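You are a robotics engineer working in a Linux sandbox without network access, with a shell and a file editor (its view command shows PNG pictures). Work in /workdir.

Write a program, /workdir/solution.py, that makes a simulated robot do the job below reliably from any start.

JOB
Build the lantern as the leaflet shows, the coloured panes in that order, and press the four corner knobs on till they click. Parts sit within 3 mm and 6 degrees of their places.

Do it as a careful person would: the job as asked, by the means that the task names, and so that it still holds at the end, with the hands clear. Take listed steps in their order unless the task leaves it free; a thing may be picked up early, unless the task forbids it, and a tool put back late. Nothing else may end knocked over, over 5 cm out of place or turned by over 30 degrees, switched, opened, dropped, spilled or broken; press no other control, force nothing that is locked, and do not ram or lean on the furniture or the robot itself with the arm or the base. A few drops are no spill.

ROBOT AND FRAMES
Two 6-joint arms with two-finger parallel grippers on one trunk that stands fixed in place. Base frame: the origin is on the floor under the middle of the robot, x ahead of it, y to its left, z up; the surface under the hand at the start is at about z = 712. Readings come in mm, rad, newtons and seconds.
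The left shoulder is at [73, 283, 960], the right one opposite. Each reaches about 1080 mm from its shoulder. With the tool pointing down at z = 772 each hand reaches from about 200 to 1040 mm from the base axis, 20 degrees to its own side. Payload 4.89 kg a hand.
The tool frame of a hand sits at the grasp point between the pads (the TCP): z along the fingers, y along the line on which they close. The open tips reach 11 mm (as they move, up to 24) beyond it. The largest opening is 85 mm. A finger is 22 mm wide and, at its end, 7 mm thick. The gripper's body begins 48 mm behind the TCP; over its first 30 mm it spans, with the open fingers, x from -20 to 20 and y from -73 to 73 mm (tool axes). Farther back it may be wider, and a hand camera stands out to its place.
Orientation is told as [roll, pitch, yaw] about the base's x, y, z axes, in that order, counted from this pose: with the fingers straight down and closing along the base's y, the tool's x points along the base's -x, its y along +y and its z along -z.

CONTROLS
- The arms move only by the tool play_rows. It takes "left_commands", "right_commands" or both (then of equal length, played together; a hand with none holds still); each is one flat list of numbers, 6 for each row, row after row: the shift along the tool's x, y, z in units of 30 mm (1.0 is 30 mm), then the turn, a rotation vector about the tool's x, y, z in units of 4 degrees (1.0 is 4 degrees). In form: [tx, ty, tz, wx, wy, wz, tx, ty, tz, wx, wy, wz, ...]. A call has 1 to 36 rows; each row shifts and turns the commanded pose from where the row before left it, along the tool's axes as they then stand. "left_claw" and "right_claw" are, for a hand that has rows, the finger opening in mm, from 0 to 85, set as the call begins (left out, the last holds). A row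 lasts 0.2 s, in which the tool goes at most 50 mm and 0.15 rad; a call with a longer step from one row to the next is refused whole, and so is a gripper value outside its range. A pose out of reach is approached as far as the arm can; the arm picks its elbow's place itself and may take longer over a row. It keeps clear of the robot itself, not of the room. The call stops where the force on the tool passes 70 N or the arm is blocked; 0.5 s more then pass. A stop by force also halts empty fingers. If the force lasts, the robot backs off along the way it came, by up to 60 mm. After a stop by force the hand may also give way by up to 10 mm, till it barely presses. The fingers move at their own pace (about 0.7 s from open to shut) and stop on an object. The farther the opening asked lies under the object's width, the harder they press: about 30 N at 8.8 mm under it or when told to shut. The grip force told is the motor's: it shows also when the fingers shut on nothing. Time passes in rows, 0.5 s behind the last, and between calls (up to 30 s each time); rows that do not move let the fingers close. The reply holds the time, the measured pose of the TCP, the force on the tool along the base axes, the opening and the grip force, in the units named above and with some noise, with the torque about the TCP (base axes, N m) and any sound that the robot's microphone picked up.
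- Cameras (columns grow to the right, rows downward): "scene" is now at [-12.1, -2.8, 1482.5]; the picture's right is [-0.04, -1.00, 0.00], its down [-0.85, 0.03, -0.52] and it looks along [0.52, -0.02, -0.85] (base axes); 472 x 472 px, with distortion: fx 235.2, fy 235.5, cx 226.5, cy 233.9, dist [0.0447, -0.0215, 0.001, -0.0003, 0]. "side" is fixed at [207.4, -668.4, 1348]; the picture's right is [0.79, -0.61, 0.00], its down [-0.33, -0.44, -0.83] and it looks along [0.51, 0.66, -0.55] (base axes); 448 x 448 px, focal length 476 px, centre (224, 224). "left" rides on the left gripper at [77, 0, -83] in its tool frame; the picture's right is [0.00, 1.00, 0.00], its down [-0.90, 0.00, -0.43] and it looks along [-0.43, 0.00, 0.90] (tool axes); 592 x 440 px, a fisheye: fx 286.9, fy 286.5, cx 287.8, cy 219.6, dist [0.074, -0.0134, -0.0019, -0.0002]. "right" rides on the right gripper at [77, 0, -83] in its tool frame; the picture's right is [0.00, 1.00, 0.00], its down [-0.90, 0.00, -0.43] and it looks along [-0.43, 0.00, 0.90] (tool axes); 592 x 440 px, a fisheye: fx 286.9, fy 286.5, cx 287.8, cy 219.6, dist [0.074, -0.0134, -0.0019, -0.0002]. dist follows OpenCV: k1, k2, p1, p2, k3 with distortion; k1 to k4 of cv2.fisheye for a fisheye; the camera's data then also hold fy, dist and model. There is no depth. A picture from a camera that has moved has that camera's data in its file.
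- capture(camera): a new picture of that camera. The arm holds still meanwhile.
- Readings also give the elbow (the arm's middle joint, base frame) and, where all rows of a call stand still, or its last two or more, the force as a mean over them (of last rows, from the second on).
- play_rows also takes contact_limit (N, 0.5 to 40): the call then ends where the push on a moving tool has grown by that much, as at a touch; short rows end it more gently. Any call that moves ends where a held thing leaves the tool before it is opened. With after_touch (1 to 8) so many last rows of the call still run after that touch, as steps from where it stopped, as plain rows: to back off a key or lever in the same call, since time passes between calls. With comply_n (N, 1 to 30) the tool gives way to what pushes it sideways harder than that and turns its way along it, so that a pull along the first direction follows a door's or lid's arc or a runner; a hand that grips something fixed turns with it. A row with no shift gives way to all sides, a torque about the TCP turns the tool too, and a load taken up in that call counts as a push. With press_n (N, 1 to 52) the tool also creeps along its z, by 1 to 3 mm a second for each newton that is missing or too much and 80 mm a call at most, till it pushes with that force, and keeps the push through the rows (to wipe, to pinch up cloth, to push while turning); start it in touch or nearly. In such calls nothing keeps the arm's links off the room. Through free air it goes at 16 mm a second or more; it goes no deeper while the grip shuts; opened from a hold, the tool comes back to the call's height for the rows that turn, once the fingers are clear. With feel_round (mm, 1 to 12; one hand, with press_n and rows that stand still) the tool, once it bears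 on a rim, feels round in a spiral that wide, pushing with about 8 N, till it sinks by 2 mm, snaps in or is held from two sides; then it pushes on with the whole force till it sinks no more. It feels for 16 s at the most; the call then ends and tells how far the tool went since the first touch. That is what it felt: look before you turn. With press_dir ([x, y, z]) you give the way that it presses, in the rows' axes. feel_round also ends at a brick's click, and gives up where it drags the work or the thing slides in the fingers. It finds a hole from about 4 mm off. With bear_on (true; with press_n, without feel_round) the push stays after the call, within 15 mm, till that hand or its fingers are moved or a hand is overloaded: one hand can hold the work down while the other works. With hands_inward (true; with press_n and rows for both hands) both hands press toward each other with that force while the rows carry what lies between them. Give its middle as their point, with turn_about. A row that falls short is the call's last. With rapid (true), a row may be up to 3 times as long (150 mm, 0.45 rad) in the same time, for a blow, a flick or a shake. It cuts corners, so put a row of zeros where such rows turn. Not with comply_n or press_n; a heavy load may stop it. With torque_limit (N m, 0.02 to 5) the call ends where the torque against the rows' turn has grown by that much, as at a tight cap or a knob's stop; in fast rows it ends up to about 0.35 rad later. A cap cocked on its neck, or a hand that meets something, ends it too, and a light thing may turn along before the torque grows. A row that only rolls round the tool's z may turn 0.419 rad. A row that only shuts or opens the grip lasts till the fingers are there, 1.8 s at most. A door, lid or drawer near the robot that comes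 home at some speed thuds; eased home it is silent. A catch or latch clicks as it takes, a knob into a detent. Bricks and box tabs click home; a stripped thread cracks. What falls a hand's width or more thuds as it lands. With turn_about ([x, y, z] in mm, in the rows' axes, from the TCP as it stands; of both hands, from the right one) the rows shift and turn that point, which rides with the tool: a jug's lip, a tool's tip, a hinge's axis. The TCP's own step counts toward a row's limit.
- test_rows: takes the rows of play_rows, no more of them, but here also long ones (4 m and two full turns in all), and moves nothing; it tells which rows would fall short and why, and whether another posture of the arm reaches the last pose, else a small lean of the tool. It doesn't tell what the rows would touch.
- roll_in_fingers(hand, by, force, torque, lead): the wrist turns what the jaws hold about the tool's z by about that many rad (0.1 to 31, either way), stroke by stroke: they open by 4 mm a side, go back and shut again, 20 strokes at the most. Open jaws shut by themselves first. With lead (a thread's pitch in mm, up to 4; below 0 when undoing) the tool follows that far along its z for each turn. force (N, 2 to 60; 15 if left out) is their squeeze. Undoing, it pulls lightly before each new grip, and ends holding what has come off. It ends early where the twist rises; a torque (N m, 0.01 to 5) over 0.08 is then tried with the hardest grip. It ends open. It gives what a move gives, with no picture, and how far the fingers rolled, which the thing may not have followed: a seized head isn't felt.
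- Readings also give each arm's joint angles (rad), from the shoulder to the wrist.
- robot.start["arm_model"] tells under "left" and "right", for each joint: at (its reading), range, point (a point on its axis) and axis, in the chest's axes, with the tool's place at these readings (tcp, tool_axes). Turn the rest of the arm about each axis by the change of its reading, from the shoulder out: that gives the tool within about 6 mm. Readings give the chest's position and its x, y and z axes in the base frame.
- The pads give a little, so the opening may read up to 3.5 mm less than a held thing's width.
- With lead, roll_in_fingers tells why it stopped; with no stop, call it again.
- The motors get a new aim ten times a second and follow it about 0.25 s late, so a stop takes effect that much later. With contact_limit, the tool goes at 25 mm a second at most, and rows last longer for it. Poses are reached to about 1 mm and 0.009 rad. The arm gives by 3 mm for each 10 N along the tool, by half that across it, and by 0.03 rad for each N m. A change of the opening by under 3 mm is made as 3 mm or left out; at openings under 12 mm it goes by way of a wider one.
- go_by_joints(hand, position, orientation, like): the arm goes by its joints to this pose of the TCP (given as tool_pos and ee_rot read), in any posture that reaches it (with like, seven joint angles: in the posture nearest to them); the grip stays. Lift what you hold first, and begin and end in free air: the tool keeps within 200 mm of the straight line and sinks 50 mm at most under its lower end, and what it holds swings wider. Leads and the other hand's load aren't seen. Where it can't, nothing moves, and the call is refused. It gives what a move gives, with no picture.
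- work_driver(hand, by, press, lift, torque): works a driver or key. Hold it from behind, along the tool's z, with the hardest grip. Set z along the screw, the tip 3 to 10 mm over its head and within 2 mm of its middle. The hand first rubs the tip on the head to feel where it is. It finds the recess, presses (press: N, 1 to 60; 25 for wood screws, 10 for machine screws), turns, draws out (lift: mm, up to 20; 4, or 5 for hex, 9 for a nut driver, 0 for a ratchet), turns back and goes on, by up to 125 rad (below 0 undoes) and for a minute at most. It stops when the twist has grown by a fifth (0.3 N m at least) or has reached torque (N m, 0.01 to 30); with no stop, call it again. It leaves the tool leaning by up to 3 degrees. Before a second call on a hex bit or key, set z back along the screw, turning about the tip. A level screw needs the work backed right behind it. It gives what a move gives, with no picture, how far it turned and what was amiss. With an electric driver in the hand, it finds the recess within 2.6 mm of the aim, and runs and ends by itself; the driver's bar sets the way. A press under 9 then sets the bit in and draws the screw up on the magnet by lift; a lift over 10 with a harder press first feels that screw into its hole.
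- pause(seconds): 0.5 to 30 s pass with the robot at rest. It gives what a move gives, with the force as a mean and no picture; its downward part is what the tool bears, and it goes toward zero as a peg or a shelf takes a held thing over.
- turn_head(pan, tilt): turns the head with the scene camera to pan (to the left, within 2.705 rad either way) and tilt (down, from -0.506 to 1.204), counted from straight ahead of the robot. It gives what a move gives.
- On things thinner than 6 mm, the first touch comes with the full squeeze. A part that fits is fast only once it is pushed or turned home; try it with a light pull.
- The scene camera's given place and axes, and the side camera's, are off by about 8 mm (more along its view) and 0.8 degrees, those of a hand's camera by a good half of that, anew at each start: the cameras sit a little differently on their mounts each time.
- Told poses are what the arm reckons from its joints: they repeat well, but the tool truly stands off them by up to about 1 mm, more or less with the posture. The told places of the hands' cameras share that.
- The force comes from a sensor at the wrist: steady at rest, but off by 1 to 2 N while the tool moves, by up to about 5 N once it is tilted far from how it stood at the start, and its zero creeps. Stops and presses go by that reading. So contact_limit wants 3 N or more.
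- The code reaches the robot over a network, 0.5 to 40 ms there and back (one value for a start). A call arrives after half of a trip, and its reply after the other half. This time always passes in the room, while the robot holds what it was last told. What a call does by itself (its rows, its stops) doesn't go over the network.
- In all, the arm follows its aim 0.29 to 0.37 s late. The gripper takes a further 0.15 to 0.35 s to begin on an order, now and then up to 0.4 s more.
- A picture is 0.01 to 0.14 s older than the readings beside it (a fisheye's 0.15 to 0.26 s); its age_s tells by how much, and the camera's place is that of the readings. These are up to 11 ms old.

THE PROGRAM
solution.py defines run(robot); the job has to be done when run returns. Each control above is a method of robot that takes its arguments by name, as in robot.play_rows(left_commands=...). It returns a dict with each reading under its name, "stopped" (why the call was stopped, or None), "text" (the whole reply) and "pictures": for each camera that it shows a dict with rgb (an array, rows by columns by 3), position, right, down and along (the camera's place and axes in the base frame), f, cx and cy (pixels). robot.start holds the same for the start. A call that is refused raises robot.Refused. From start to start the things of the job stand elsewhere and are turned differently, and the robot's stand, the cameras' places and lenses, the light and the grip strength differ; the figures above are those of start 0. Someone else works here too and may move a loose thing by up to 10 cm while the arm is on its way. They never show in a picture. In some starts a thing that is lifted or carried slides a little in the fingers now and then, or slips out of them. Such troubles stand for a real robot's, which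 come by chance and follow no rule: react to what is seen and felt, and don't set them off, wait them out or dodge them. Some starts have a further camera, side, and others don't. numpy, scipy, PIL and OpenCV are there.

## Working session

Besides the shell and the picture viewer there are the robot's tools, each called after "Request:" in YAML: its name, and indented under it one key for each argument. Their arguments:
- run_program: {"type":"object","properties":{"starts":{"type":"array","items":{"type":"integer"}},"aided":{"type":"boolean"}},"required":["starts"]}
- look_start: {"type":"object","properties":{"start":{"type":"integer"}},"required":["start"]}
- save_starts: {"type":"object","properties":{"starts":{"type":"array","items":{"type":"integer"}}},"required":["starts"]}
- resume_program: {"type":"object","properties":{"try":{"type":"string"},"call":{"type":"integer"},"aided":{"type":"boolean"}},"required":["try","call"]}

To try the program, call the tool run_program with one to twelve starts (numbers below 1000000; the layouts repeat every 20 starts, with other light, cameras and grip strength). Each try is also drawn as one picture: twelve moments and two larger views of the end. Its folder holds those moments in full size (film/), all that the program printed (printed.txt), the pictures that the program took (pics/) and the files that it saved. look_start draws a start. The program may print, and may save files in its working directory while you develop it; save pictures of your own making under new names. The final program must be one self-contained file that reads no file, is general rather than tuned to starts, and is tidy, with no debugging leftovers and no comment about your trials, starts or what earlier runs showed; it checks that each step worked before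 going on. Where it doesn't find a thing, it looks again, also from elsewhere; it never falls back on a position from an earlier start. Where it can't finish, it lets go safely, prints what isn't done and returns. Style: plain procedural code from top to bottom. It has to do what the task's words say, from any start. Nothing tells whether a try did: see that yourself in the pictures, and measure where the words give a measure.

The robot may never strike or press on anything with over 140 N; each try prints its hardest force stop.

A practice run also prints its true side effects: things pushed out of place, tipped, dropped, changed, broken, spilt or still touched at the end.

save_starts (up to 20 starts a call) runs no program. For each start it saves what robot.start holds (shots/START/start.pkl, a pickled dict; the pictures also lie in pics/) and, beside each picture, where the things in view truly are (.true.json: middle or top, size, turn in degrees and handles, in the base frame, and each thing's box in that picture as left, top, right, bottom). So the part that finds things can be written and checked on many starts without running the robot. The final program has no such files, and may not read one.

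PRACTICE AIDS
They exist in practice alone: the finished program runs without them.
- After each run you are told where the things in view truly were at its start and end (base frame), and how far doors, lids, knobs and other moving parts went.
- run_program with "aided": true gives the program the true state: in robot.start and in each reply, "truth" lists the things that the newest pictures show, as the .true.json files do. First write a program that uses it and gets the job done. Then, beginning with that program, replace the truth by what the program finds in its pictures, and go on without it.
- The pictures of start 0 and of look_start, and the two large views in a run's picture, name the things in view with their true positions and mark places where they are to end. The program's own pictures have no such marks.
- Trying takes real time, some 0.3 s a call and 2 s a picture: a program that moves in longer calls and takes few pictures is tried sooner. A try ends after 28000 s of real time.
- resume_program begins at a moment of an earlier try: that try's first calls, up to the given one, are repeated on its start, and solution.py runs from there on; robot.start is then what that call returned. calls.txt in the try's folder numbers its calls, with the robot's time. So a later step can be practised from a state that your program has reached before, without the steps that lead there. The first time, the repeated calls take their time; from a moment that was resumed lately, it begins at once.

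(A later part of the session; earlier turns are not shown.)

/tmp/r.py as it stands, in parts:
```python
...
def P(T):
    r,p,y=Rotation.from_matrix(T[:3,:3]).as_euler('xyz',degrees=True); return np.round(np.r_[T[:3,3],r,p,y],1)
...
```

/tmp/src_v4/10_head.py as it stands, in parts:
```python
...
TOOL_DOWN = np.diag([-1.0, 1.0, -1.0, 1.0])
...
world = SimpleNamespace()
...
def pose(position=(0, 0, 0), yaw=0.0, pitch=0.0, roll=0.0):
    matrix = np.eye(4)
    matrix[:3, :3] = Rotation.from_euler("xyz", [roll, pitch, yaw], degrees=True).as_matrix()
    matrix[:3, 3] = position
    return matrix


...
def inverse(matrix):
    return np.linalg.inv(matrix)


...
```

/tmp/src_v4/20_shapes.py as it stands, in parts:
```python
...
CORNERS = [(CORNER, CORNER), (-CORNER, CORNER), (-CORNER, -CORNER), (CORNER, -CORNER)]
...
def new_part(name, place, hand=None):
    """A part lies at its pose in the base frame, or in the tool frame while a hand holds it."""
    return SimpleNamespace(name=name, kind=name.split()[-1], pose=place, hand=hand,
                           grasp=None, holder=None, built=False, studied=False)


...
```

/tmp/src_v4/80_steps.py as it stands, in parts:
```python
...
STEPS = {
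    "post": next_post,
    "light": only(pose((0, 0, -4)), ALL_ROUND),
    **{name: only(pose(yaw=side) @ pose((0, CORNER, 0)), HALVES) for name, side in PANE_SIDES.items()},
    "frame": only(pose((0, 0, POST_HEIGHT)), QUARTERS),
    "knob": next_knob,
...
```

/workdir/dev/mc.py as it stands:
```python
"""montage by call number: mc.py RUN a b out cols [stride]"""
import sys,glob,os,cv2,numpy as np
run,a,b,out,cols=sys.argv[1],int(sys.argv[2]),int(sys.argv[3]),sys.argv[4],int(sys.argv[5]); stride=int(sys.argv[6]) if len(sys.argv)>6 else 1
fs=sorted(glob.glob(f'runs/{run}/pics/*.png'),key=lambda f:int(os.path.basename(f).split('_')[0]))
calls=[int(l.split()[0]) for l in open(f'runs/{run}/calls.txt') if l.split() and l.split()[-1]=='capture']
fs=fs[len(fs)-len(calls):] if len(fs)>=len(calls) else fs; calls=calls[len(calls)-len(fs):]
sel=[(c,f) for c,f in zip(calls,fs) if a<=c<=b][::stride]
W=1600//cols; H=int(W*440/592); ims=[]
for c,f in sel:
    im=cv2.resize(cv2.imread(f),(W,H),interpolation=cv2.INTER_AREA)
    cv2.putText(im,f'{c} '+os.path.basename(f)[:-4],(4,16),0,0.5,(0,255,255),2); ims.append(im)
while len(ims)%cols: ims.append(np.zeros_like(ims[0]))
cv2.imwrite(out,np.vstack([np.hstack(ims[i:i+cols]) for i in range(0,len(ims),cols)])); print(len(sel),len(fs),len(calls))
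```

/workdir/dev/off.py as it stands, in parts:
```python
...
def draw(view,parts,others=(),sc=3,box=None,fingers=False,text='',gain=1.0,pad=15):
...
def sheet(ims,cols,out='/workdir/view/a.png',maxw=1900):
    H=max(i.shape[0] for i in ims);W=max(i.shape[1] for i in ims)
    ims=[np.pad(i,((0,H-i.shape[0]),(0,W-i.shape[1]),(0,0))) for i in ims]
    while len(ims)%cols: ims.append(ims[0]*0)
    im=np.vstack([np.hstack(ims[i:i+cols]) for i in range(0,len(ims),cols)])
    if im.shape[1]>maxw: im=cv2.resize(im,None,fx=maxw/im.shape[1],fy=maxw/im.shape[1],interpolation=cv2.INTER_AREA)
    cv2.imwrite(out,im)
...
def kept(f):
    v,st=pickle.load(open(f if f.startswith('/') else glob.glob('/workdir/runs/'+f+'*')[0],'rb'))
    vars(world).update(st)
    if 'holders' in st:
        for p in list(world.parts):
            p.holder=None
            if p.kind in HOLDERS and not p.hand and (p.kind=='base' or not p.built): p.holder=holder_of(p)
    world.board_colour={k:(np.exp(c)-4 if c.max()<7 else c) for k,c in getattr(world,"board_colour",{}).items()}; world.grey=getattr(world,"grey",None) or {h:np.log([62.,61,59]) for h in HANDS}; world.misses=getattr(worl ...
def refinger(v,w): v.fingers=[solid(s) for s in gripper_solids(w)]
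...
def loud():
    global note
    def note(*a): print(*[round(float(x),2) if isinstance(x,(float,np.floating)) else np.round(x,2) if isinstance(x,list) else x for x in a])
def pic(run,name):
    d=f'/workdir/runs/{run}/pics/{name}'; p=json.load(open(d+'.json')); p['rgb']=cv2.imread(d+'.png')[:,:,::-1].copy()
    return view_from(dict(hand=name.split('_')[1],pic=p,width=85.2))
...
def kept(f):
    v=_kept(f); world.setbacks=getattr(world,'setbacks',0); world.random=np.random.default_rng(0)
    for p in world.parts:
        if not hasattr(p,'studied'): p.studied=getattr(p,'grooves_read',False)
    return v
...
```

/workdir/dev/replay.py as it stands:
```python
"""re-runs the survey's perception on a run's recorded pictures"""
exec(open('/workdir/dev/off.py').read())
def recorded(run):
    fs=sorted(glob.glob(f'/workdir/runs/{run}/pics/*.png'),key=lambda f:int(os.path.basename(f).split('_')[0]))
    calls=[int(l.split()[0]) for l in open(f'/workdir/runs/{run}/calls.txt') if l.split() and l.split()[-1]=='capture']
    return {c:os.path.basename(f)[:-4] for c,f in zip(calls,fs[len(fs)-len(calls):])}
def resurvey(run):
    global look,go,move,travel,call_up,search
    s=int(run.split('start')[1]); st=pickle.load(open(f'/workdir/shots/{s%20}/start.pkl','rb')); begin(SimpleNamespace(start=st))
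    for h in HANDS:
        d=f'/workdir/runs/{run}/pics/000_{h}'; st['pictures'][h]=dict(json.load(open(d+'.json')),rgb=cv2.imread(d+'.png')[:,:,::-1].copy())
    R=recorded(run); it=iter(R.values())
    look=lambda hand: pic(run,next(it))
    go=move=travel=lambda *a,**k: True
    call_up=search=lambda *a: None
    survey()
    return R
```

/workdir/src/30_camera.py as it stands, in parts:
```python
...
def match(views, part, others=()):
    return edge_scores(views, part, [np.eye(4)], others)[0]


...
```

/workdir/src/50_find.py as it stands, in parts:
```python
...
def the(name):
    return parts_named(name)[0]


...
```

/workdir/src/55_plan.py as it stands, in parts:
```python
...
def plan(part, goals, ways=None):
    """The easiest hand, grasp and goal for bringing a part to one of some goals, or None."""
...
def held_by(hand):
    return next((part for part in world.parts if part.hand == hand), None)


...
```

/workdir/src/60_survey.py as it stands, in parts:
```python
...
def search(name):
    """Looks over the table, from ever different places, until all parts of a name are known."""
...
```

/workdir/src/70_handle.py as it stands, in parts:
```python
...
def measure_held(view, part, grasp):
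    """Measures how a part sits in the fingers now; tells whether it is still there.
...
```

Request:
run_program:
  starts: [136,138,5026]
  aided: false

```text
start 136: the program ran to its end; ended at 1099 s after 368 calls; force stops 0; side effects: none; picture: runs/063_start136/film.png
truly, at the start (base frame, mm): grooved lantern post middle [725.0, 180.0, 778.0], turned -90.0 degrees; grooved lantern post middle [725.0, 110.0, 778.0], turned -90.0 degrees; grooved lantern post middle [650.0, 180.0, 778.0], turned 0.0 degrees; grooved lantern post middle [650.0, 110.0, 778.0], turned 0.0 degrees; red resin pane middle [729.0, -455.0, 763.0], turned -90.0 degrees; yellow resin pane middle [659.0, -320.0, 763.0], turned -90.0 degrees; green resin pane middle [729.0, -320.0, 763.0], turned -90.0 degrees; blue resin pane middle [659.0, -455.0, 763.0], turned -90.0 degrees; battery tea light middle [541.0, 246.0, 733.0], turned -178.0 degrees; lantern top frame middle [540.0, -320.0, 730.0], turned -90.0 degrees; copper lantern roof middle [493.0, -186.0, 744.0], turned -91.0 degrees; corner knob middle [665.0, 72.0, 728.0], turned -77.0 degrees; corner knob middle [561.0, -141.0, 728.0], turned 155.0 degrees; corner knob middle [615.0, 203.0, 728.0], turned -162.0 degrees; corner knob middle [648.0, 32.0, 728.0], turned -71.0 degrees; lantern project board middle [615.0, -150.0, 724.0], turned -90.0 degrees
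truly, at the end (base frame, mm): grooved lantern post middle [608.0, -197.0, 782.0], turned 180.0 degrees; grooved lantern post middle [702.0, -198.0, 782.0], turned -90.0 degrees; grooved lantern post middle [703.0, -103.0, 782.0], turned 0.0 degrees; grooved lantern post middle [608.0, -103.0, 782.0], turned 90.0 degrees; red resin pane middle [729.0, -455.0, 763.0], turned -90.0 degrees; yellow resin pane middle [659.0, -320.0, 763.0], turned -90.0 degrees; green resin pane middle [762.0, -177.0, 746.0], turned 1.0 degrees; blue resin pane middle [655.0, -103.0, 779.0], turned 0.0 degrees; battery tea light middle [655.0, -150.0, 747.0], turned 107.0 degrees; lantern top frame middle [540.0, -320.0, 730.0], turned -90.0 degrees; copper lantern roof middle [493.0, -186.0, 744.0], turned -91.0 degrees; corner knob middle [665.0, 72.0, 728.0], turned -77.0 degrees; corner knob middle [561.0, -141.0, 728.0], turned 155.0 degrees; corner knob middle [615.0, 203.0, 728.0], turned -162.0 degrees; corner knob middle [648.0, 32.0, 728.0], turned -71.0 degrees
truly, parts that move: left desk unit top drawer slides from 0 (shut) to 313 (open) mm: 0 at the start, 0 to 0 on the way, 0 at the end
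Stopped: a green pane would not go into its place
Not built in: 1 x frame, 1 x green pane, 1 x yellow pane, 1 x red pane, 1 x roof, 4 x knob

start 138: the program ran to its end; ended at 1071 s after 614 calls; force stops 0; side effects: none; picture: runs/063_start138/film.png
truly, at the start (base frame, mm): grooved lantern post middle [725.0, 230.0, 778.0], turned -90.0 degrees; grooved lantern post middle [725.0, 160.0, 778.0], turned -90.0 degrees; grooved lantern post middle [650.0, 230.0, 778.0], turned 0.0 degrees; grooved lantern post middle [650.0, 160.0, 778.0], turned 0.0 degrees; red resin pane middle [729.0, -405.0, 763.0], turned -90.0 degrees; yellow resin pane middle [659.0, -270.0, 763.0], turned -90.0 degrees; green resin pane middle [729.0, -270.0, 763.0], turned -90.0 degrees; blue resin pane middle [659.0, -405.0, 763.0], turned -90.0 degrees; battery tea light middle [478.0, 38.0, 736.0], turned 151.0 degrees; lantern top frame middle [540.0, -270.0, 730.0], turned -90.0 degrees; copper lantern roof middle [593.0, -485.0, 744.0], turned -152.0 degrees; corner knob middle [605.0, 166.0, 728.0], turned 102.0 degrees; corner knob middle [545.0, 171.0, 728.0], turned -66.0 degrees; corner knob middle [574.0, 71.0, 728.0], turned -151.0 degrees; corner knob middle [732.0, -190.0, 728.0], turned -158.0 degrees; lantern project board middle [615.0, -100.0, 724.0], turned -90.0 degrees
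truly, at the end (base frame, mm): grooved lantern post middle [607.0, -149.0, 782.0], turned -180.0 degrees; grooved lantern post middle [702.0, -149.0, 783.0], turned -90.0 degrees; grooved lantern post middle [701.0, -55.0, 782.0], turned 0.0 degrees; grooved lantern post middle [607.0, -55.0, 783.0], turned 88.0 degrees; red resin pane middle [607.0, -103.0, 779.0], turned -90.0 degrees; yellow resin pane middle [654.0, -149.0, 779.0], turned 180.0 degrees; green resin pane middle [701.0, -103.0, 779.0], turned -90.0 degrees; blue resin pane middle [655.0, -55.0, 779.0], turned -180.0 degrees; battery tea light middle [654.0, -102.0, 747.0], turned 104.0 degrees; lantern top frame middle [654.0, -102.0, 831.0], turned 180.0 degrees; copper lantern roof middle [655.0, -102.0, 854.0], turned -90.0 degrees; corner knob middle [607.0, -149.0, 845.0], turned 88.0 degrees; corner knob middle [702.0, -149.0, 845.0], turned 71.0 degrees; corner knob middle [607.0, -55.0, 845.0], turned -167.0 degrees; corner knob middle [701.0, -55.0, 845.0], turned -132.0 degrees
truly, parts that move: left desk unit top drawer slides from 0 (shut) to 313 (open) mm: 0 at the start, 0 to 0 on the way, 0 at the end; middle desk unit top drawer slides from 0 (shut) to 313 (open) mm: 0 at the start, 0 to 0 on the way, 0 at the end
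The lantern is built.

start 5026: the program ran to its end; ended at 923 s after 507 calls; force stops 0; side effects: none; picture: runs/063_start5026/film.png
truly, at the start (base frame, mm): grooved lantern post middle [675.0, 280.0, 778.0], turned -90.0 degrees; grooved lantern post middle [675.0, 210.0, 778.0], turned -90.0 degrees; grooved lantern post middle [600.0, 280.0, 778.0], turned 0.0 degrees; grooved lantern post middle [600.0, 210.0, 778.0], turned 0.0 degrees; red resin pane middle [679.0, -355.0, 763.0], turned -90.0 degrees; yellow resin pane middle [609.0, -220.0, 763.0], turned -90.0 degrees; green resin pane middle [679.0, -220.0, 763.0], turned -90.0 degrees; blue resin pane middle [609.0, -355.0, 763.0], turned -90.0 degrees; battery tea light middle [465.0, 53.0, 736.0], turned -89.0 degrees; lantern top frame middle [490.0, -220.0, 730.0], turned -90.0 degrees; copper lantern roof middle [451.0, -369.0, 744.0], turned 28.0 degrees; corner knob middle [607.0, 60.0, 728.0], turned 26.0 degrees; corner knob middle [563.0, 170.0, 728.0], turned -50.0 degrees; corner knob middle [506.0, 138.0, 728.0], turned 140.0 degrees; corner knob middle [482.0, -103.0, 728.0], turned 145.0 degrees; felt pen middle [913.0, 236.0, 1010.0], turned -100.0 degrees
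truly, at the end (base frame, mm): grooved lantern post middle [559.0, -99.0, 783.0], turned -179.0 degrees; grooved lantern post middle [653.0, -97.0, 782.0], turned -89.0 degrees; grooved lantern post middle [651.0, -2.0, 783.0], turned 1.0 degrees; grooved lantern post middle [557.0, -4.0, 782.0], turned 91.0 degrees; red resin pane middle [558.0, -52.0, 779.0], turned -89.0 degrees; yellow resin pane middle [606.0, -98.0, 779.0], turned 2.0 degrees; green resin pane middle [652.0, -48.0, 779.0], turned -89.0 degrees; blue resin pane middle [603.0, -3.0, 779.0], turned -179.0 degrees; battery tea light middle [604.0, -50.0, 747.0], turned -139.0 degrees; lantern top frame middle [605.0, -50.0, 831.0], turned 1.0 degrees; copper lantern roof middle [604.0, -50.0, 854.0], turned 91.0 degrees; corner knob middle [559.0, -99.0, 845.0], turned 59.0 degrees; corner knob middle [653.0, -97.0, 845.0], turned -71.0 degrees; corner knob middle [557.0, -4.0, 845.0], turned 128.0 degrees; corner knob middle [651.0, -2.0, 845.0], turned 134.0 degrees
truly, parts that move: middle desk unit top drawer slides from 0 (shut) to 313 (open) mm: 0 at the start, 0 to 0 on the way, 0 at the end
The lantern is built.
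```

```bash
cd /workdir && python3 dev/sum.py 063 | cut -c1-900; grep -n "pane" runs/063_start136/log.txt | head -3; awk -F'[][]' '$2>=190 && $2<=275' runs/063_start136/log.txt | cut -c1-170 | head -60
```

```text
136: poL2 poR1 poR3 poL1 liR1 blR1 slid[-4,0,8,0,1,0] SLIP@213 again@228 noway@228 again@242 noway@242 again@248 noway@248 again@262 noway@262 again@276 noway@276 again@282 noway@282 again@288 noway@288 again@294 noway@294 again@300 noway@300 again@306 noway@306 again@312 noway@312 again@318 noway@318 again@324 noway@324 again@330 noway@330 again@337 noway@337 again@343 noway@343 again@349 noway@349 again@355 noway@355 again@361 noway@361 again@367 UNFINISHED@367 a green pane would not go into its place
138: poL1 poL1 SLIP@101 again@112 poR1 slid[-1,0,15,0,-1,0] poL4 SLIP@192 liR1 blR1 grR1 yeR2 reR1 frR1 SLIP@348 again@369 knR2 * knL1 * knR1 * knR6(h0.27)(c0.01) slid[0,0,21,0,0,0] knR6(h0.27)(c0.01) slid[0,0,21,0,0,0] knR6(h0.27)(c0.0) slid[0,0,21,0,0,0] again@523 again@549 knR1 * roR1 DONE 605 t 1049.7 cpu 168
5026: poL4 poL1 poR1 poL2 liR1 blR1 slid[-2,0,-3,0,-1,0] grR1 yeL1 reR4s2 SLIP@309 again@321 frL1 knL1 * knR1 * knL1 * knR1 * roR1 slid[0,0,1,1,0,-4] DONE 498 t 901.4 cpu 141
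6:[30] found blue pane 0.65 [ 660.  -455.3  717.8   -1.7    0.3   90.5]
7:[30] found green pane 0.55 [ 730.1 -319.9  717.8   -1.8    0.3   90.2]
8:[30] found yellow pane 0.71 [ 660.5 -319.7  717.6   -1.7   -0.    90.8]
[190]  held blue pane 0.82 [0.71, 0.82] [-4.06  0.08  7.57 -0.09  1.28 -0.09]
[190]  lantern [ 0.01 -0.55 -0.72  0.11 -0.03 -0.09] [ 656.1 -150.1  731.9    0.1    0.    -0.3] [0.66, 0.78, 0.65, 0.69, 0.7, 0.71]
[192]  held blue pane 0.91 [0.91, 0.83] [-4.27  0.07  7.8  -0.13  1.14 -0.12]
[192]  lantern [-0.21  0.01  0.08  0.    0.08 -0.03] [ 655.8 -150.1  732.     0.1    0.1   -0.3] [0.67, 0.89, 0.63, 0.74, 0.72, 0.7]
[195]   probe [0 0] [ 0.83  0.14 -4.92] [-0.1  0.1  0.7] [-0.18  0.29  0.34]
[197]  seated [-0.45  0.34  1.17] [ 0.1 -0.4  0.3]
[200]  check blue pane 0.9 [-0.   -0.37  0.07  0.14  0.03 -0.1 ]
[200] MARK blue t 345.2 cpu 55
[200] take green pane right 1.2 [ 730.1 -319.9  796.7    0.     0.    90.2] -> [ 703.5 -150.5  810.8    0.1   -0.1   89.7]
[204]  loose green pane [0.78, 0.58] [ 730.5 -318.8  718.    -1.8    0.1   89.9] 1.75
[207]  loose green pane [0.79, 0.59] [ 730.6 -318.9  717.9   -1.7    0.1   89.9] 1.73
[211]  gripped 2.8 37.7 [-0.66 -0.31  1.72] -0.63 -0.1
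[213]   !! stopped in row 5 (right hand): the held thing left the tool; the commanded pose is now the measured one {}
[213] MISS right [-0.57  0.15  0.26  0.29  0.    0.07] stopped in row 5 (right hand): the held thing left the tool; the commanded pose is now the measured one
[214]  held green pane 0.0 [0.33, 0.36] [-0.63  0.   -0.1   0.    0.    0.  ]
[214] LOST green pane 0.0
[222]   stray green pane [ 719.4 -226.4] [27. 25.] 0.2 [ 729.9 -290.2  772.2 -112.4  -58.    -1.4] 101.64
[222]   stray green pane [ 749.5 -234.6] [45. 22.] 0.77 [ 763.  -278.3  747.2   90.5   42.3 -179.9] 90.37
[222] found green pane 0.77 [ 763.  -278.3  747.2   90.5   42.3 -179.9]
[228]   stray green pane [ 740.6 -177.3] [23.03 19.08] 0.73 [ 763.8 -188.6  746.8   89.7  -41.9   -0.1] 89.78
[228] found green pane 0.73 [ 763.8 -188.6  746.8   89.7  -41.9   -0.1]
[228] AGAIN green pane
[228] NOWAY green pane [ 763.8 -188.6  746.8   89.7  -41.9   -0.1]
[228] shove green pane right [ 0. 30.  0.] [ 757.2 -294.6  771.9    0.   -15.    -0. ]
[233]   shoved [ 1.07 36.18  2.42 -0.2  -0.18  0.11] [1.5 0.  0. ]
[242]   stray green pane [ 717.8 -162.4] [23. 11.] 0.25 [ 685.9 -243.2  894.2 -114.3   59.6  -25.7] 102.02
[242]   stray green pane [ 749.6 -202.6] [50. 23.] 0.78 [ 763.2 -251.9  745.    89.6   38.2 -179.8] 89.69
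[242] found green pane 0.78 [ 763.2 -251.9  745.    89.6   38.2 -179.8]
[242] AGAIN green pane
[242] NOWAY green pane [ 763.2 -251.9  745.    89.6   38.2 -179.8]
[248]   stray green pane [ 727.8 -159.5] [23. 20.] 0.17 [ 751.  -209.3  698.3   -2.6  -15.4 -128.6] 15.59
[248]   stray green pane [ 748.8 -204.9] [49. 23.] 0.42 [ 766.2 -162.1  751.5   90.2  -51.6   -0.4] 90.11
[248]   stray green pane [ 752.8 -204.9] [49. 39.] 0.4 [ 766.5 -162.   751.8   89.5  -52.     0. ] 89.69
[248] found green pane 0.42 [ 766.2 -162.1  751.5   90.2  -51.6   -0.4]
[248] AGAIN green pane
[248] NOWAY green pane [ 766.2 -162.1  751.5   90.2  -51.6   -0.4]
[248] shove green pane right [ 0. 55.  0.] [ 767.9 -268.2  789.6    0.   -15.    -0. ]
[253]   shoved [ 0.73 62.94  2.68 -0.46 -0.13 -0.22] [ 1.4 -0.3 -0.8]
[262]   stray green pane [ 750.4 -234.6] [27. 14.] 0.43 [ 765.  -248.5  751.1   91.    50.  -178.9] 90.66
[262]   stray green pane [ 750.  -204.1] [47.35 22.13] 0.36 [ 757.3 -249.4  751.7   90.7   53.1  179. ] 90.4
[262]   stray green pane [ 754.  -204.6] [45.97 38.33] 0.71 [ 762.5 -248.9  745.8   90.    38.7 -179.9] 90.02
[262] found green pane 0.71 [ 762.5 -248.9  745.8   90.    38.7 -179.9]
[262] AGAIN green pane
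[262] NOWAY green pane [ 762.5 -248.9  745.8   90.    38.7 -179.9]
[262] shove green pane right [ 0. 30.  0.] [ 756.  -264.9  772.1    0.   -15.    -0. ]
[267]   shoved [ 0.52 36.99  3.18 -0.83 -0.13 -0.11] [ 0.6 -0.3  0. ]
```

```bash
cd /workdir && grep -v "loose\|lantern\|stands\|grooves" runs/063_start138/log.txt | grep -B3 -A1 "seated" | awk '/seated/||/probe/' | cut -c1-120 | head -70
```

```text
[56]   probe [1 0] [ 0.62 -0.01 -3.93] [ 0.3 -0.5 -0.5] [-0.09  0.2   0.4 ]
[58]  seated [ 0.52 -0.11  0.17] [ 0.9 -0.1  0.2]
[82]   probe [-1  0] [-0.77  0.21 -4.45] [-0.2  1.2  0.6] [0.06 0.28 0.22]
[84]  seated [-0.19  0.   -0.35] [ 0.1 -0.1 -0.2]
[139]   probe [-1  0] [ 0.65 -0.   -5.94] [0.  0.3 0. ] [-0.16 -0.14  0.25]
[140]  seated [ 0.26  0.1  -0.24] [0.3 0.1 1.2]
[173]   probe [1 0] [-0.52 -0.06 -1.27] [-1.1  2.9  7.7] [-0.17  0.07 -0.08]
[176]   probe [1 0] [ 0.52 -0.4  -6.06] [-0.8  0.1 -0.1] [ 0.   -0.05 -0.08]
[177]  seated [ 0.52 -0.3   0.24] [-0.2 -0.2 -0.2]
[203]   probe [ 0 -1] [-0.87 -0.5  -4.37] [0.  0.3 0.7] [-0.34  0.34 -0.35]
[204]  seated [-0.87 -0.5  -0.87] [0.2 0.3 0.9]
[229]   probe [ 0 -1] [-0.3  -0.23 -4.71] [-0.6  0.4  0. ] [-0.18  0.17  0.11]
[231]  seated [-0.3  -0.03  2.19] [0.1 0.4 1.7]
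[255]   probe [ 0 -1] [ 0.38 -0.47 -4.43] [-0.2 -0.4  0.1] [ 0.07  0.06 -0.34]
[257]  seated [ 0.08 -0.51  1.57] [0.4 0.2 1.5]
[281]   probe [0 1] [0.62 1.   1.4 ] [-0.6  0.   1.7] [-0.09  0.07 -0.11]
[284]   probe [-1 -1] [-0.68 -0.7  -5.1 ] [0.3 0.  0.4] [-0.09  0.07 -0.11]
[286]  seated [-0.82 -0.12  1.  ] [2.1 1.2 1.2]
[306]   probe [0 0] [ 0.09 -0.53 -5.49] [0.3 0.1 0.2] [ 0.09 -0.03 -0.07]
[308]  seated [-0.41 -0.29  1.61] [0.7 0.2 1.2]
[332]   probe [ 0 -1] [-0.21 -0.58 -5.34] [0.6 0.  0. ] [-0.41 -0.18  0.  ]
[334]  seated [ 0.22 -0.38  1.06] [0.3 0.5 1.4]
[389]   probe [1 0] [0.62 0.07 0.53] [-0.1  0.5  1.4] [0.04 0.34 0.23]
[392]   probe [-1  0] [-0.63  0.6  -5.09] [0.3 0.6 1.5] [0.04 0.23 0.23]
[393]  seated [-0.58  0.67  1.83] [0.5 0.7 1.8]
[426]   probe [ 0 -1] [ 0.03 -0.21 -4.43] [ 0.1  0.  -0.4] [ 0.03 -0.33 -0.02]
[427]  seated [ 0.33 -0.11  1.17] [-0.2 -0.4  0.6]
[456]   probe [0 1] [ 0.23  0.61 -4.4 ] [-0.3 -0.3  2.9] [0.22 0.21 0.46]
[457]  seated [0.33 0.71 2.6 ] [-0.2 -0.6  1.6]
[509]   probe [ 1 -1] [ 0.02 -0.61 -4.33] [0.4 0.2 0.2] [-0.23  0.35  0.22]
[510]  seated [-0.18 -0.81 -3.43] [ 0.2 -0.4  0.1]
[571]   probe [ 0 -1] [-0.28 -0.17 -3.44] [0.1 0.6 7.3] [0.02 0.16 0.23]
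[572]  seated [ 0.05 -0.26  3.86] [-0.1  0.2  2.1]
[601]   probe [1 0] [ 0.11  0.18 -4.15] [-0.4 -0.1  3. ] [-0.06 -0.24  0.17]
[602]  seated [-0.07  0.29  1.85] [-0.5 -0.1  1.8]
```

```bash
cd /workdir && awk -F'[][]' '$2>=484 && $2<=550' runs/063_start138/log.txt | grep -v lantern | cut -c1-150 | head -50; python3 dev/mc.py 063_start136 216 262 view/m1.png 4 2;  python3 dev/mc.py 063_start138 484 523 view/m2.png 4; python3 - <<'P'
import cv2,numpy as np
a,b=cv2.imread('/workdir/view/m1.png'),cv2.imread('/workdir/view/m2.png'); cv2.imwrite('/workdir/view/a.png',np.vstack([a[:594],b[:594]]))
P
```

```text
[486]   probe [1 0] [0.19 0.14 3.78] [ 0.2 -0.5  1.8] [-0.29  0.47  0.23]
[489]   probe [-1  0] [-0.41 -0.06  3.98] [0.3 0.1 1.3] [-0.29  0.47  0.23]
[492]   probe [1 0] [0.69 0.04 4.38] [1.2 0.1 0.7] [-0.29  0.47  0.23]
[495]   probe [-2 -1] [-0.81 -0.66  3.58] [ 0.3 -0.1  1.1] [-0.29  0.47  0.23]
[498]   probe [3 3] [1.39 1.94 0.18] [0.1 0.3 0.7] [-0.29  0.47  0.23]
[503]  held knob 0.35 [0.35, 0.11] [-0.85 -0.18  9.72  0.08 -0.13  0.  ]
[505]  held knob 0.27 [0.27, 0.07] [-0.47  0.   21.34  0.02  0.01  0.  ]
[509]   probe [ 1 -1] [ 0.02 -0.61 -4.33] [0.4 0.2 0.2] [-0.23  0.35  0.22]
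[510]  seated [-0.18 -0.81 -3.43] [ 0.2 -0.4  0.1]
[513]  check knob 0.01 [-0.19  0.08 -0.04 -0.01 -0.03  0.  ]
[515]  check knob 0.01 [ 0.25  0.25  0.04 -0.    0.01  0.01]
[517]  check knob 0.0 [ 0.02 -0.04  0.02  0.11 -0.07 -0.02]
[517]  loose knob [0.09, 0.0] [ 700.3 -150.5  835.     0.    -0.   -14.7] 0.02
[523]   stray knob [ 666.2 -141.3] [11.73  9.5 ] 0.65 [ 670.8 -134.9  843.5    0.    86.  -119.1] 85.97
[523] found knob 0.65 [ 670.8 -134.9  843.5    0.    86.  -119.1]
[523] AGAIN knob
[523] take knob right 10.6 [ 661.4 -151.8  861.6   -0.   -45.    60.9] -> [507.7  63.5 745.6  -0.   41.   60. ]
[525]  loose knob [0.73, 0.66] [ 670.5 -134.9  843.4   -0.    86.  -119.9] 85.96
[528]  loose knob [0.66, 0.59] [ 670.7 -134.4  843.     0.    86.  -119.3] 85.96
[532]  gripped 18.5 36.8 [-0.46 -0.73 -0.29] -0.62 0.11
[537]  held knob 0.73 [0.73, 0.49] [-0.61 -0.13  0.2   0.   -0.   -0.  ]
[539]   down [-0.46  0.59 -2.72] [0.6 0.9 1.1] 0.43
[549]   stray knob [498.9  48.6] [9. 8.] 0.77 [499.8  47.8 717.9  -0.1  -0.2  -0.6] 0.2
[549] found knob 0.77 [499.8  47.8 717.9  -0.1  -0.2  -0.6]
[549] AGAIN knob
[549] take knob right 0.0 [499.8  47.8 744.7   0.    0.   44.4] -> [ 700.8 -150.3  860.8    0.     0.1   29.8]
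8 115 115
8 133 133
```

View /workdir/view/a.png

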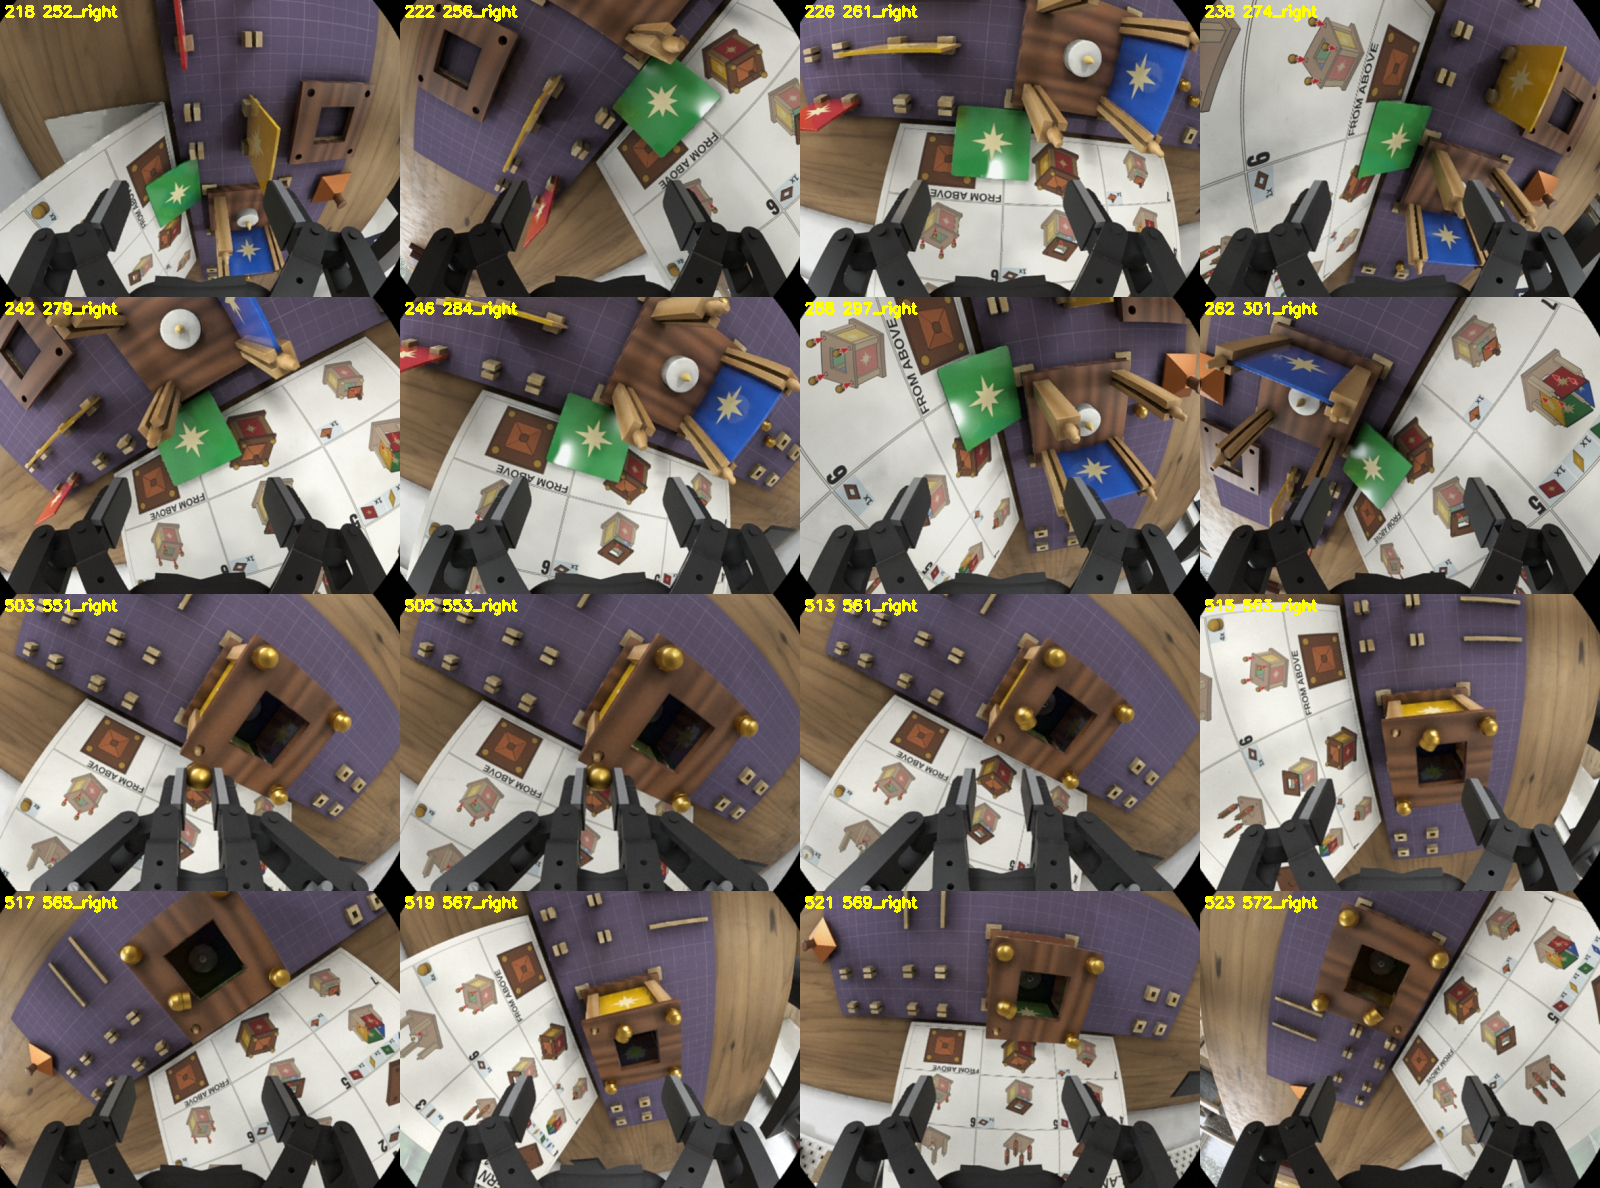

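```bash
cd /workdir && awk -F'[][]' '$2>=466 && $2<=486' runs/063_start138/log.txt | cut -c1-150; ls runs/063_start138/k4[6-9]* runs/063_start138/k50*; cat > /tmp/k.py <<'P'
exec(open('/workdir/dev/off.py').read())
ims=[]
for f in sorted(glob.glob('/workdir/runs/063_start138/k*_knob_a.pkl'))[-8:-2]:
    v=kept(f); k=held_by(v.hand)
    ims.append(draw(v,[k],sc=4,box=[250,215,345,320],text=f[-16:-8]+' %.2f'%match([v],k)))
sheet(ims,3)
P
python3 /tmp/k.py
```

```text
[466]   !! None {'heard': 'snap'}
[466]   press 20 [ 0.14  0.14 -0.28] [-0.36 -0.05 17.79]
[467] MARK knob t 803.4 cpu 121
[467] take knob right 0.1 [544.9 170.9 744.8   0.    0.   45.1] -> [ 701.9 -150.3  860.6    0.    -0.    30. ]
[470]  loose knob [0.83, 0.75] [544.6 170.  717.9   0.1  -0.   -0.4] 0.1
[473]  loose knob [0.78, 0.7] [544.7 170.  717.8   0.1  -0.2  -0.4] 0.2
[476]  gripped 18.9 37.1 [-0.14 -0.06  1.19] -0.5 0.24
[480]  held knob 0.38 [0.38, 0.13] [-0.63 -0.12 -0.28 -0.01 -0.02  0.  ]
[480]  lantern [-0.65  0.15  0.12 -0.05  0.1   0.06] [ 653.8 -102.5  732.9    0.     0.1    0. ] [0.55, 0.65, 0.22, 0.38, 0.95, 0.0, 0.34, 0.72, 0.69,
[482]  held knob 0.37 [0.37, 0.05] [-0.84 -0.15 -0.87  0.04 -0.11  0.  ]
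[482]  lantern [-0.06  0.03  0.14  0.05 -0.07 -0.06] [ 653.7 -102.5  733.1    0.1    0.    -0. ] [0.45, 0.68, 0.2, 0.31, 0.92, 0.0, 0.4, 0.73, 0.62, 0
[486]   probe [1 0] [0.19 0.14 3.78] [ 0.2 -0.5  1.8] [-0.29  0.47  0.23]
runs/063_start138/k460_knob_c.pkl
runs/063_start138/k470_knob_h.pkl
runs/063_start138/k473_knob_g.pkl
runs/063_start138/k480_knob_a.pkl
runs/063_start138/k482_knob_a.pkl
runs/063_start138/k503_knob_a.pkl
runs/063_start138/k505_knob_a.pkl
```

View /workdir/view/a.png

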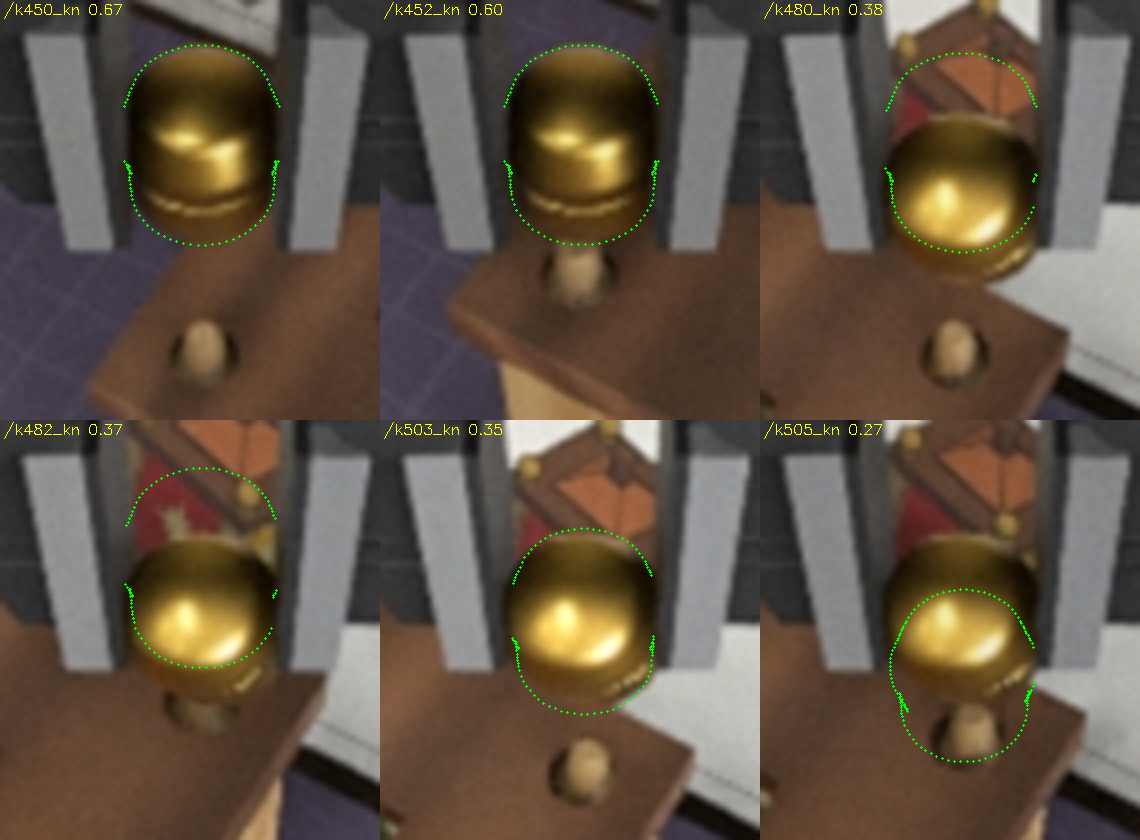

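```bash
cd /workdir && cat > /tmp/st.py <<'P'
import re,glob,numpy as np,collections
np.set_printoptions(precision=2,suppress=True,linewidth=170)
H=collections.defaultdict(list);S=collections.defaultdict(list); low=[]; odd=[]
for f in sorted(glob.glob('/workdir/runs/0*/log.txt')):
    if int(f.split('/')[-2][:3])<21: continue
    run=f.split('/')[-2]; kind=None; L=open(f).read().split('\n'); 
    for i,l in enumerate(L):
        m=re.match(r'\[(\d+)\] +held (.*?) (-?\d\.\d+) \[.*\] \[(.*)\]',l)
        if m:
            kind=m[2].split()[-1]; sc=float(m[3]); d=np.array(m[4].split(),float)
            nxt=next((x for x in L[i+1:] if re.search(r'check|LOST|down|AGAIN',x)),'')
            if 'LOST' in L[i+1]: continue
            fate='down' if 'down' in nxt else ('ok' if 'check' in nxt and float(re.search(r' (-?\d\.\d+) ',nxt)[1])>.4 else 'bad')
            H[kind].append(sc)
            if sc<.45 and fate!='down': low.append(f'{run[:3]}_{run[9:]}@{m[1]} {kind} {sc} z{d[2]:.0f} {fate}')
        m=re.match(r'\[(\d+)\] +seated \[(.*?)\] \[(.*?)\]',l)
        if m and kind:
            o=np.array(m[2].split(),float); S[kind].append(o[2])
            if o[2]<-2.2 or o[2]>4.2: odd.append(f'{run[:3]}_{run[9:]}@{m[1]} {kind} {o[2]:.1f}')
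for k in H: print(k,len(H[k]),'held',np.percentile(H[k],[0,1,5,25,50]),'seated',len(S[k]),np.percentile(S[k],[0,1,5,50,95,99,100]))
print('; '.join(low)); print('; '.join(odd))
P
python3 /tmp/st.py
```

```text
post 487 held [0.21 0.38 0.52 0.68 0.76] seated 98 [-0.81 -0.81 -0.35  0.86  5.37  5.72  5.83]
light 108 held [0.   0.07 0.38 0.72 0.75] seated 16 [-3.4  -3.32 -3.02 -1.31 -0.1   0.11  0.16]
pane 616 held [0.61 0.64 0.7  0.78 0.83] seated 79 [-3.88 -1.84  0.04  1.09 32.65 84.75 84.98]
frame 84 held [0.32 0.39 0.63 0.69 0.71] seated 15 [-0.35 -0.34 -0.32  0.82  1.42  1.51  1.53]
knob 366 held [0.   0.31 0.39 0.5  0.56] seated 67 [-3.43 -2.95 -0.57  1.81  3.17  3.59  3.86]
roof 67 held [0.12 0.12 0.13 0.61 0.67] seated 13 [-0.48 -0.44 -0.29  0.77  1.78  1.84  1.85]
021_24@594 knob 0.38 z-0 ok; 021_37@823 knob 0.41 z-6 ok; 021_37@850 knob 0.39 z-6 ok; 022_41@346 knob 0.42 z-1 ok; 022_41@348 knob 0.41 z-1 ok; 022_42@344 knob 0.43 z1 ok; 022_43@132 post 0.42 z0 ok; 022_43@307 knob 0.42 z-2 ok; 022_43@402 knob 0.44 z0 ok; 022_43@404 knob 0.44 z0 ok; 022_44@299 post 0.44 z1 bad; 022_44@301 post 0.44 z1 bad; 022_44@702 knob 0.37 z-1 ok; 022_45@302 frame 0.32 z2 ok; 022_45@304 frame 0.4 z2 ok; 022_48@322 post 0.38 z0 ok; 022_48@540 knob 0.4 z2 ok; 022_49@308 knob 0.39 z-1 ok; 022_49@310 knob 0.36 z-1 ok; 027_51@489 knob 0.4 z1 ok; 027_53@445 knob 0.44 z1 ok; 027_53@507 knob 0.43 z0 ok; 027_55@351 knob 0.44 z1 ok; 027_55@410 knob 0.41 z0 ok; 027_56@399 knob 0.43 z-0 ok; 028_44@389 knob 0.37 z-0 ok; 028_44@391 knob 0.33 z-0 ok; 028_44@550 knob 0.44 z1 ok; 028_57@950 knob 0.34 z1 ok; 028_57@994 knob 0.42 z0 ok; 028_57@996 knob 0.4 z0 ok; 028_63@410 knob 0.44 z1 ok; 035_106@312 knob 0.42 z0 ok; 035_106@482 knob 0.44 z1 ok; 035_106@592 knob 0.36 z-3 ok; 035_106@594 knob 0.41 z-0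 ok; 035_106@699 knob 0.37 z1 bad; 035_106@731 knob 0.37 z-2 ok; 035_106@733 knob 0.24 z1 ok; 035_92@780 knob 0.24 z9 ok; 035_92@782 knob 0.43 z-1 ok; 035_97@537 knob 0.4 z1 ok; 053_124@584 knob 0.38 z1 ok; 053_124@586 knob 0.44 z0 ok; 062_132@375 knob 0.44 z-1 ok; 062_132@463 knob 0.43 z-1 ok; 063_138@385 knob 0.43 z0 ok; 063_138@480 knob 0.38 z-0 bad; 063_138@482 knob 0.37 z-1 bad; 063_138@503 knob 0.35 z10 bad; 063_138@505 knob 0.27 z21 bad; 063_5026@398 knob 0.44 z-1 ok
035_106@241 pane 14.0; 035_92@483 knob -2.7; 035_93@286 pane 8.5; 035_93@289 pane 8.1; 035_93@292 pane 7.5; 035_93@295 pane 7.2; 035_95@165 light -3.4; 035_97@165 light -2.9; 043_106@1401 post 5.2; 043_106@1404 post 5.0; 043_106@1406 post 4.9; 043_106@1408 post 4.8; 043_106@1508 post 4.8; 043_106@1510 post 4.9; 043_106@1512 post 4.8; 043_106@1514 post 4.7; 043_106@1538 post 4.5; 043_106@1540 post 4.5; 043_106@1542 post 4.5; 043_106@1544 post 4.5; 043_106@1595 post 5.2; 043_106@1598 post 5.4; 043_106@1601 post 5.4; 043_106@1604 post 5.3; 043_106@1619 post 4.5; 043_106@1621 post 4.3; 043_106@1623 post 4.2; 043_106@1777 post 5.7; 043_106@1780 post 5.8; 043_106@1783 post 5.6; 043_106@1786 post 5.6; 043_106@1799 post 5.2; 043_106@1802 post 5.2; 043_106@1805 post 5.2; 043_106@1808 post 5.2; 043_106@1862 post 4.8; 043_106@1864 post 4.8; 043_106@1866 post 4.8; 043_106@1868 post 4.9; 043_106@2165 pane 72.8; 043_106@2168 pane 72.7; 043_106@2172 pane 28.2; 045_106@426 pane 85.0; 045_106@438 pane 84.7; 045_106@451 pane -3.9; 063_138@510 knob -3.4; 063_5026@205 pane 4.6; 063_5026@289 pane 8.8; 063_5026@292 pane 6.9
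```

```bash
cd /workdir && cat > /tmp/p136b.py <<'P'
exec(open('/workdir/dev/replay.py').read())
run='056_start136'; R=resurvey(run); loud()
world.parts=[p for p in world.parts if p.kind!='post']
B=the('base').pose
for q in range(4):
    p=new_part('post',B@pose((*CORNERS[q],0),90*q)); p.built=True; world.parts.append(p)
l=the('light'); l.pose=B@pose((0,0,-4)); l.built=True
pane=the('blue pane'); grasp=plan(pane,[B@s for s in STEPS['blue pane']([pane])[1]]); grasp.first=inverse(grasp.tool); print(grasp.hand,grasp.goal)
pickle.dump({k:v for k,v in vars(world).items() if k not in('robot','reply')},open('/tmp/s136.pkl','wb'))
ims=[]
for c in (210,212,232,234,254,256,294,296,316,318):
    if c in(210,294): pane.hand,pane.holder,pane.pose,pane.grasp='right',None,grasp.first,grasp
    v=pic(run,R[c]); refinger(v,2.8); world.reply['right_width']=2.8; print(c,P(v.tool@TOOL_DOWN),end=' ')
    measure_held(v,pane,grasp)
    if c in(212,232,254,296,316): ims.append(draw(v,[pane],sc=1.5,box=[130,60,450,440],text=str(c)))
sheet(ims,5,maxw=1900)
P
python3 /tmp/p136b.py; sed -n 294,327p runs/056_start136/calls.txt | awk '{printf "%s:%s ", $1,$2}'
```

```text
right 1
210 [655.74 -98.38 935.57  -0.27   0.13  -0.54]  held blue pane 0.83 [0.76 0.83] [-2.19 -0.02  1.02  0.09  0.11 -0.08]
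212 [ 655.71 -100.71  914.54   -0.22    0.16   -0.1 ]  held blue pane 0.91 [0.91 0.83] [-2.18 -0.03  1.04  0.04  0.13 -0.11]
232 [ 655.22 -100.35  936.89   -0.01    0.5    -0.66]  held blue pane 0.87 [0.87 0.79] [-2.11 -0.17  0.76  0.02  0.03  0.09]
234 [ 656.1  -101.73  910.78   -0.58    0.57   -0.18]  held blue pane 0.86 [0.86 0.78] [-2.1  -0.19  0.74  0.04  0.02  0.14]
254 [ 661.36 -452.01  848.5    -0.42   -0.19  -90.27]  held blue pane 0.65 [0.65 0.63] [-2.48 -0.1   0.88 -0.08 -0.24  0.08]
256 [ 660.6  -453.54  820.26   -0.41    0.82  -89.26]  held blue pane 0.7 [0.7  0.62] [-2.34 -0.07  1.   -0.24 -0.58  0.07]
294 [ 656.12 -101.45  936.3     0.08   -0.19   -0.83]  held blue pane 0.83 [0.71 0.83] [-3.12 -0.03 -0.19  0.1   0.08 -0.07]
296 [ 656.19 -102.42  912.48   -0.44   -0.18   -0.39]  held blue pane 0.91 [0.91 0.82] [-3.09 -0.03 -0.23 -0.01  0.13 -0.16]
316 [ 656.87 -101.17  936.77   -0.21   -0.09   -0.45]  held blue pane 0.84 [0.84 0.76] [-3.12 -0.   -0.21  0.08  0.06 -0.14]
318 [ 654.39 -101.2   916.26   -0.16    0.44   -0.45]  held blue pane 0.85 [0.85 0.77] [-3.1   0.01 -0.24  0.07  0.07 -0.15]
294:496.3 295:498.5 296:498.5 297:500.2 298:501.1 299:501.9 300:504.3 301:510.8 302:512.0 303:512.9 304:513.9 305:515.3 306:516.3 307:517.3 308:519.1 309:519.9 310:521.0 311:523.1 312:523.9 313:529.3 314:530.1 315:531.2 316:531.2 317:533.3 318:533.3 319:534.9 320:535.7 321:536.6 322:539.0 323:545.2 324:546.7 325:548.5 326:550.2 327:550.2 
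```

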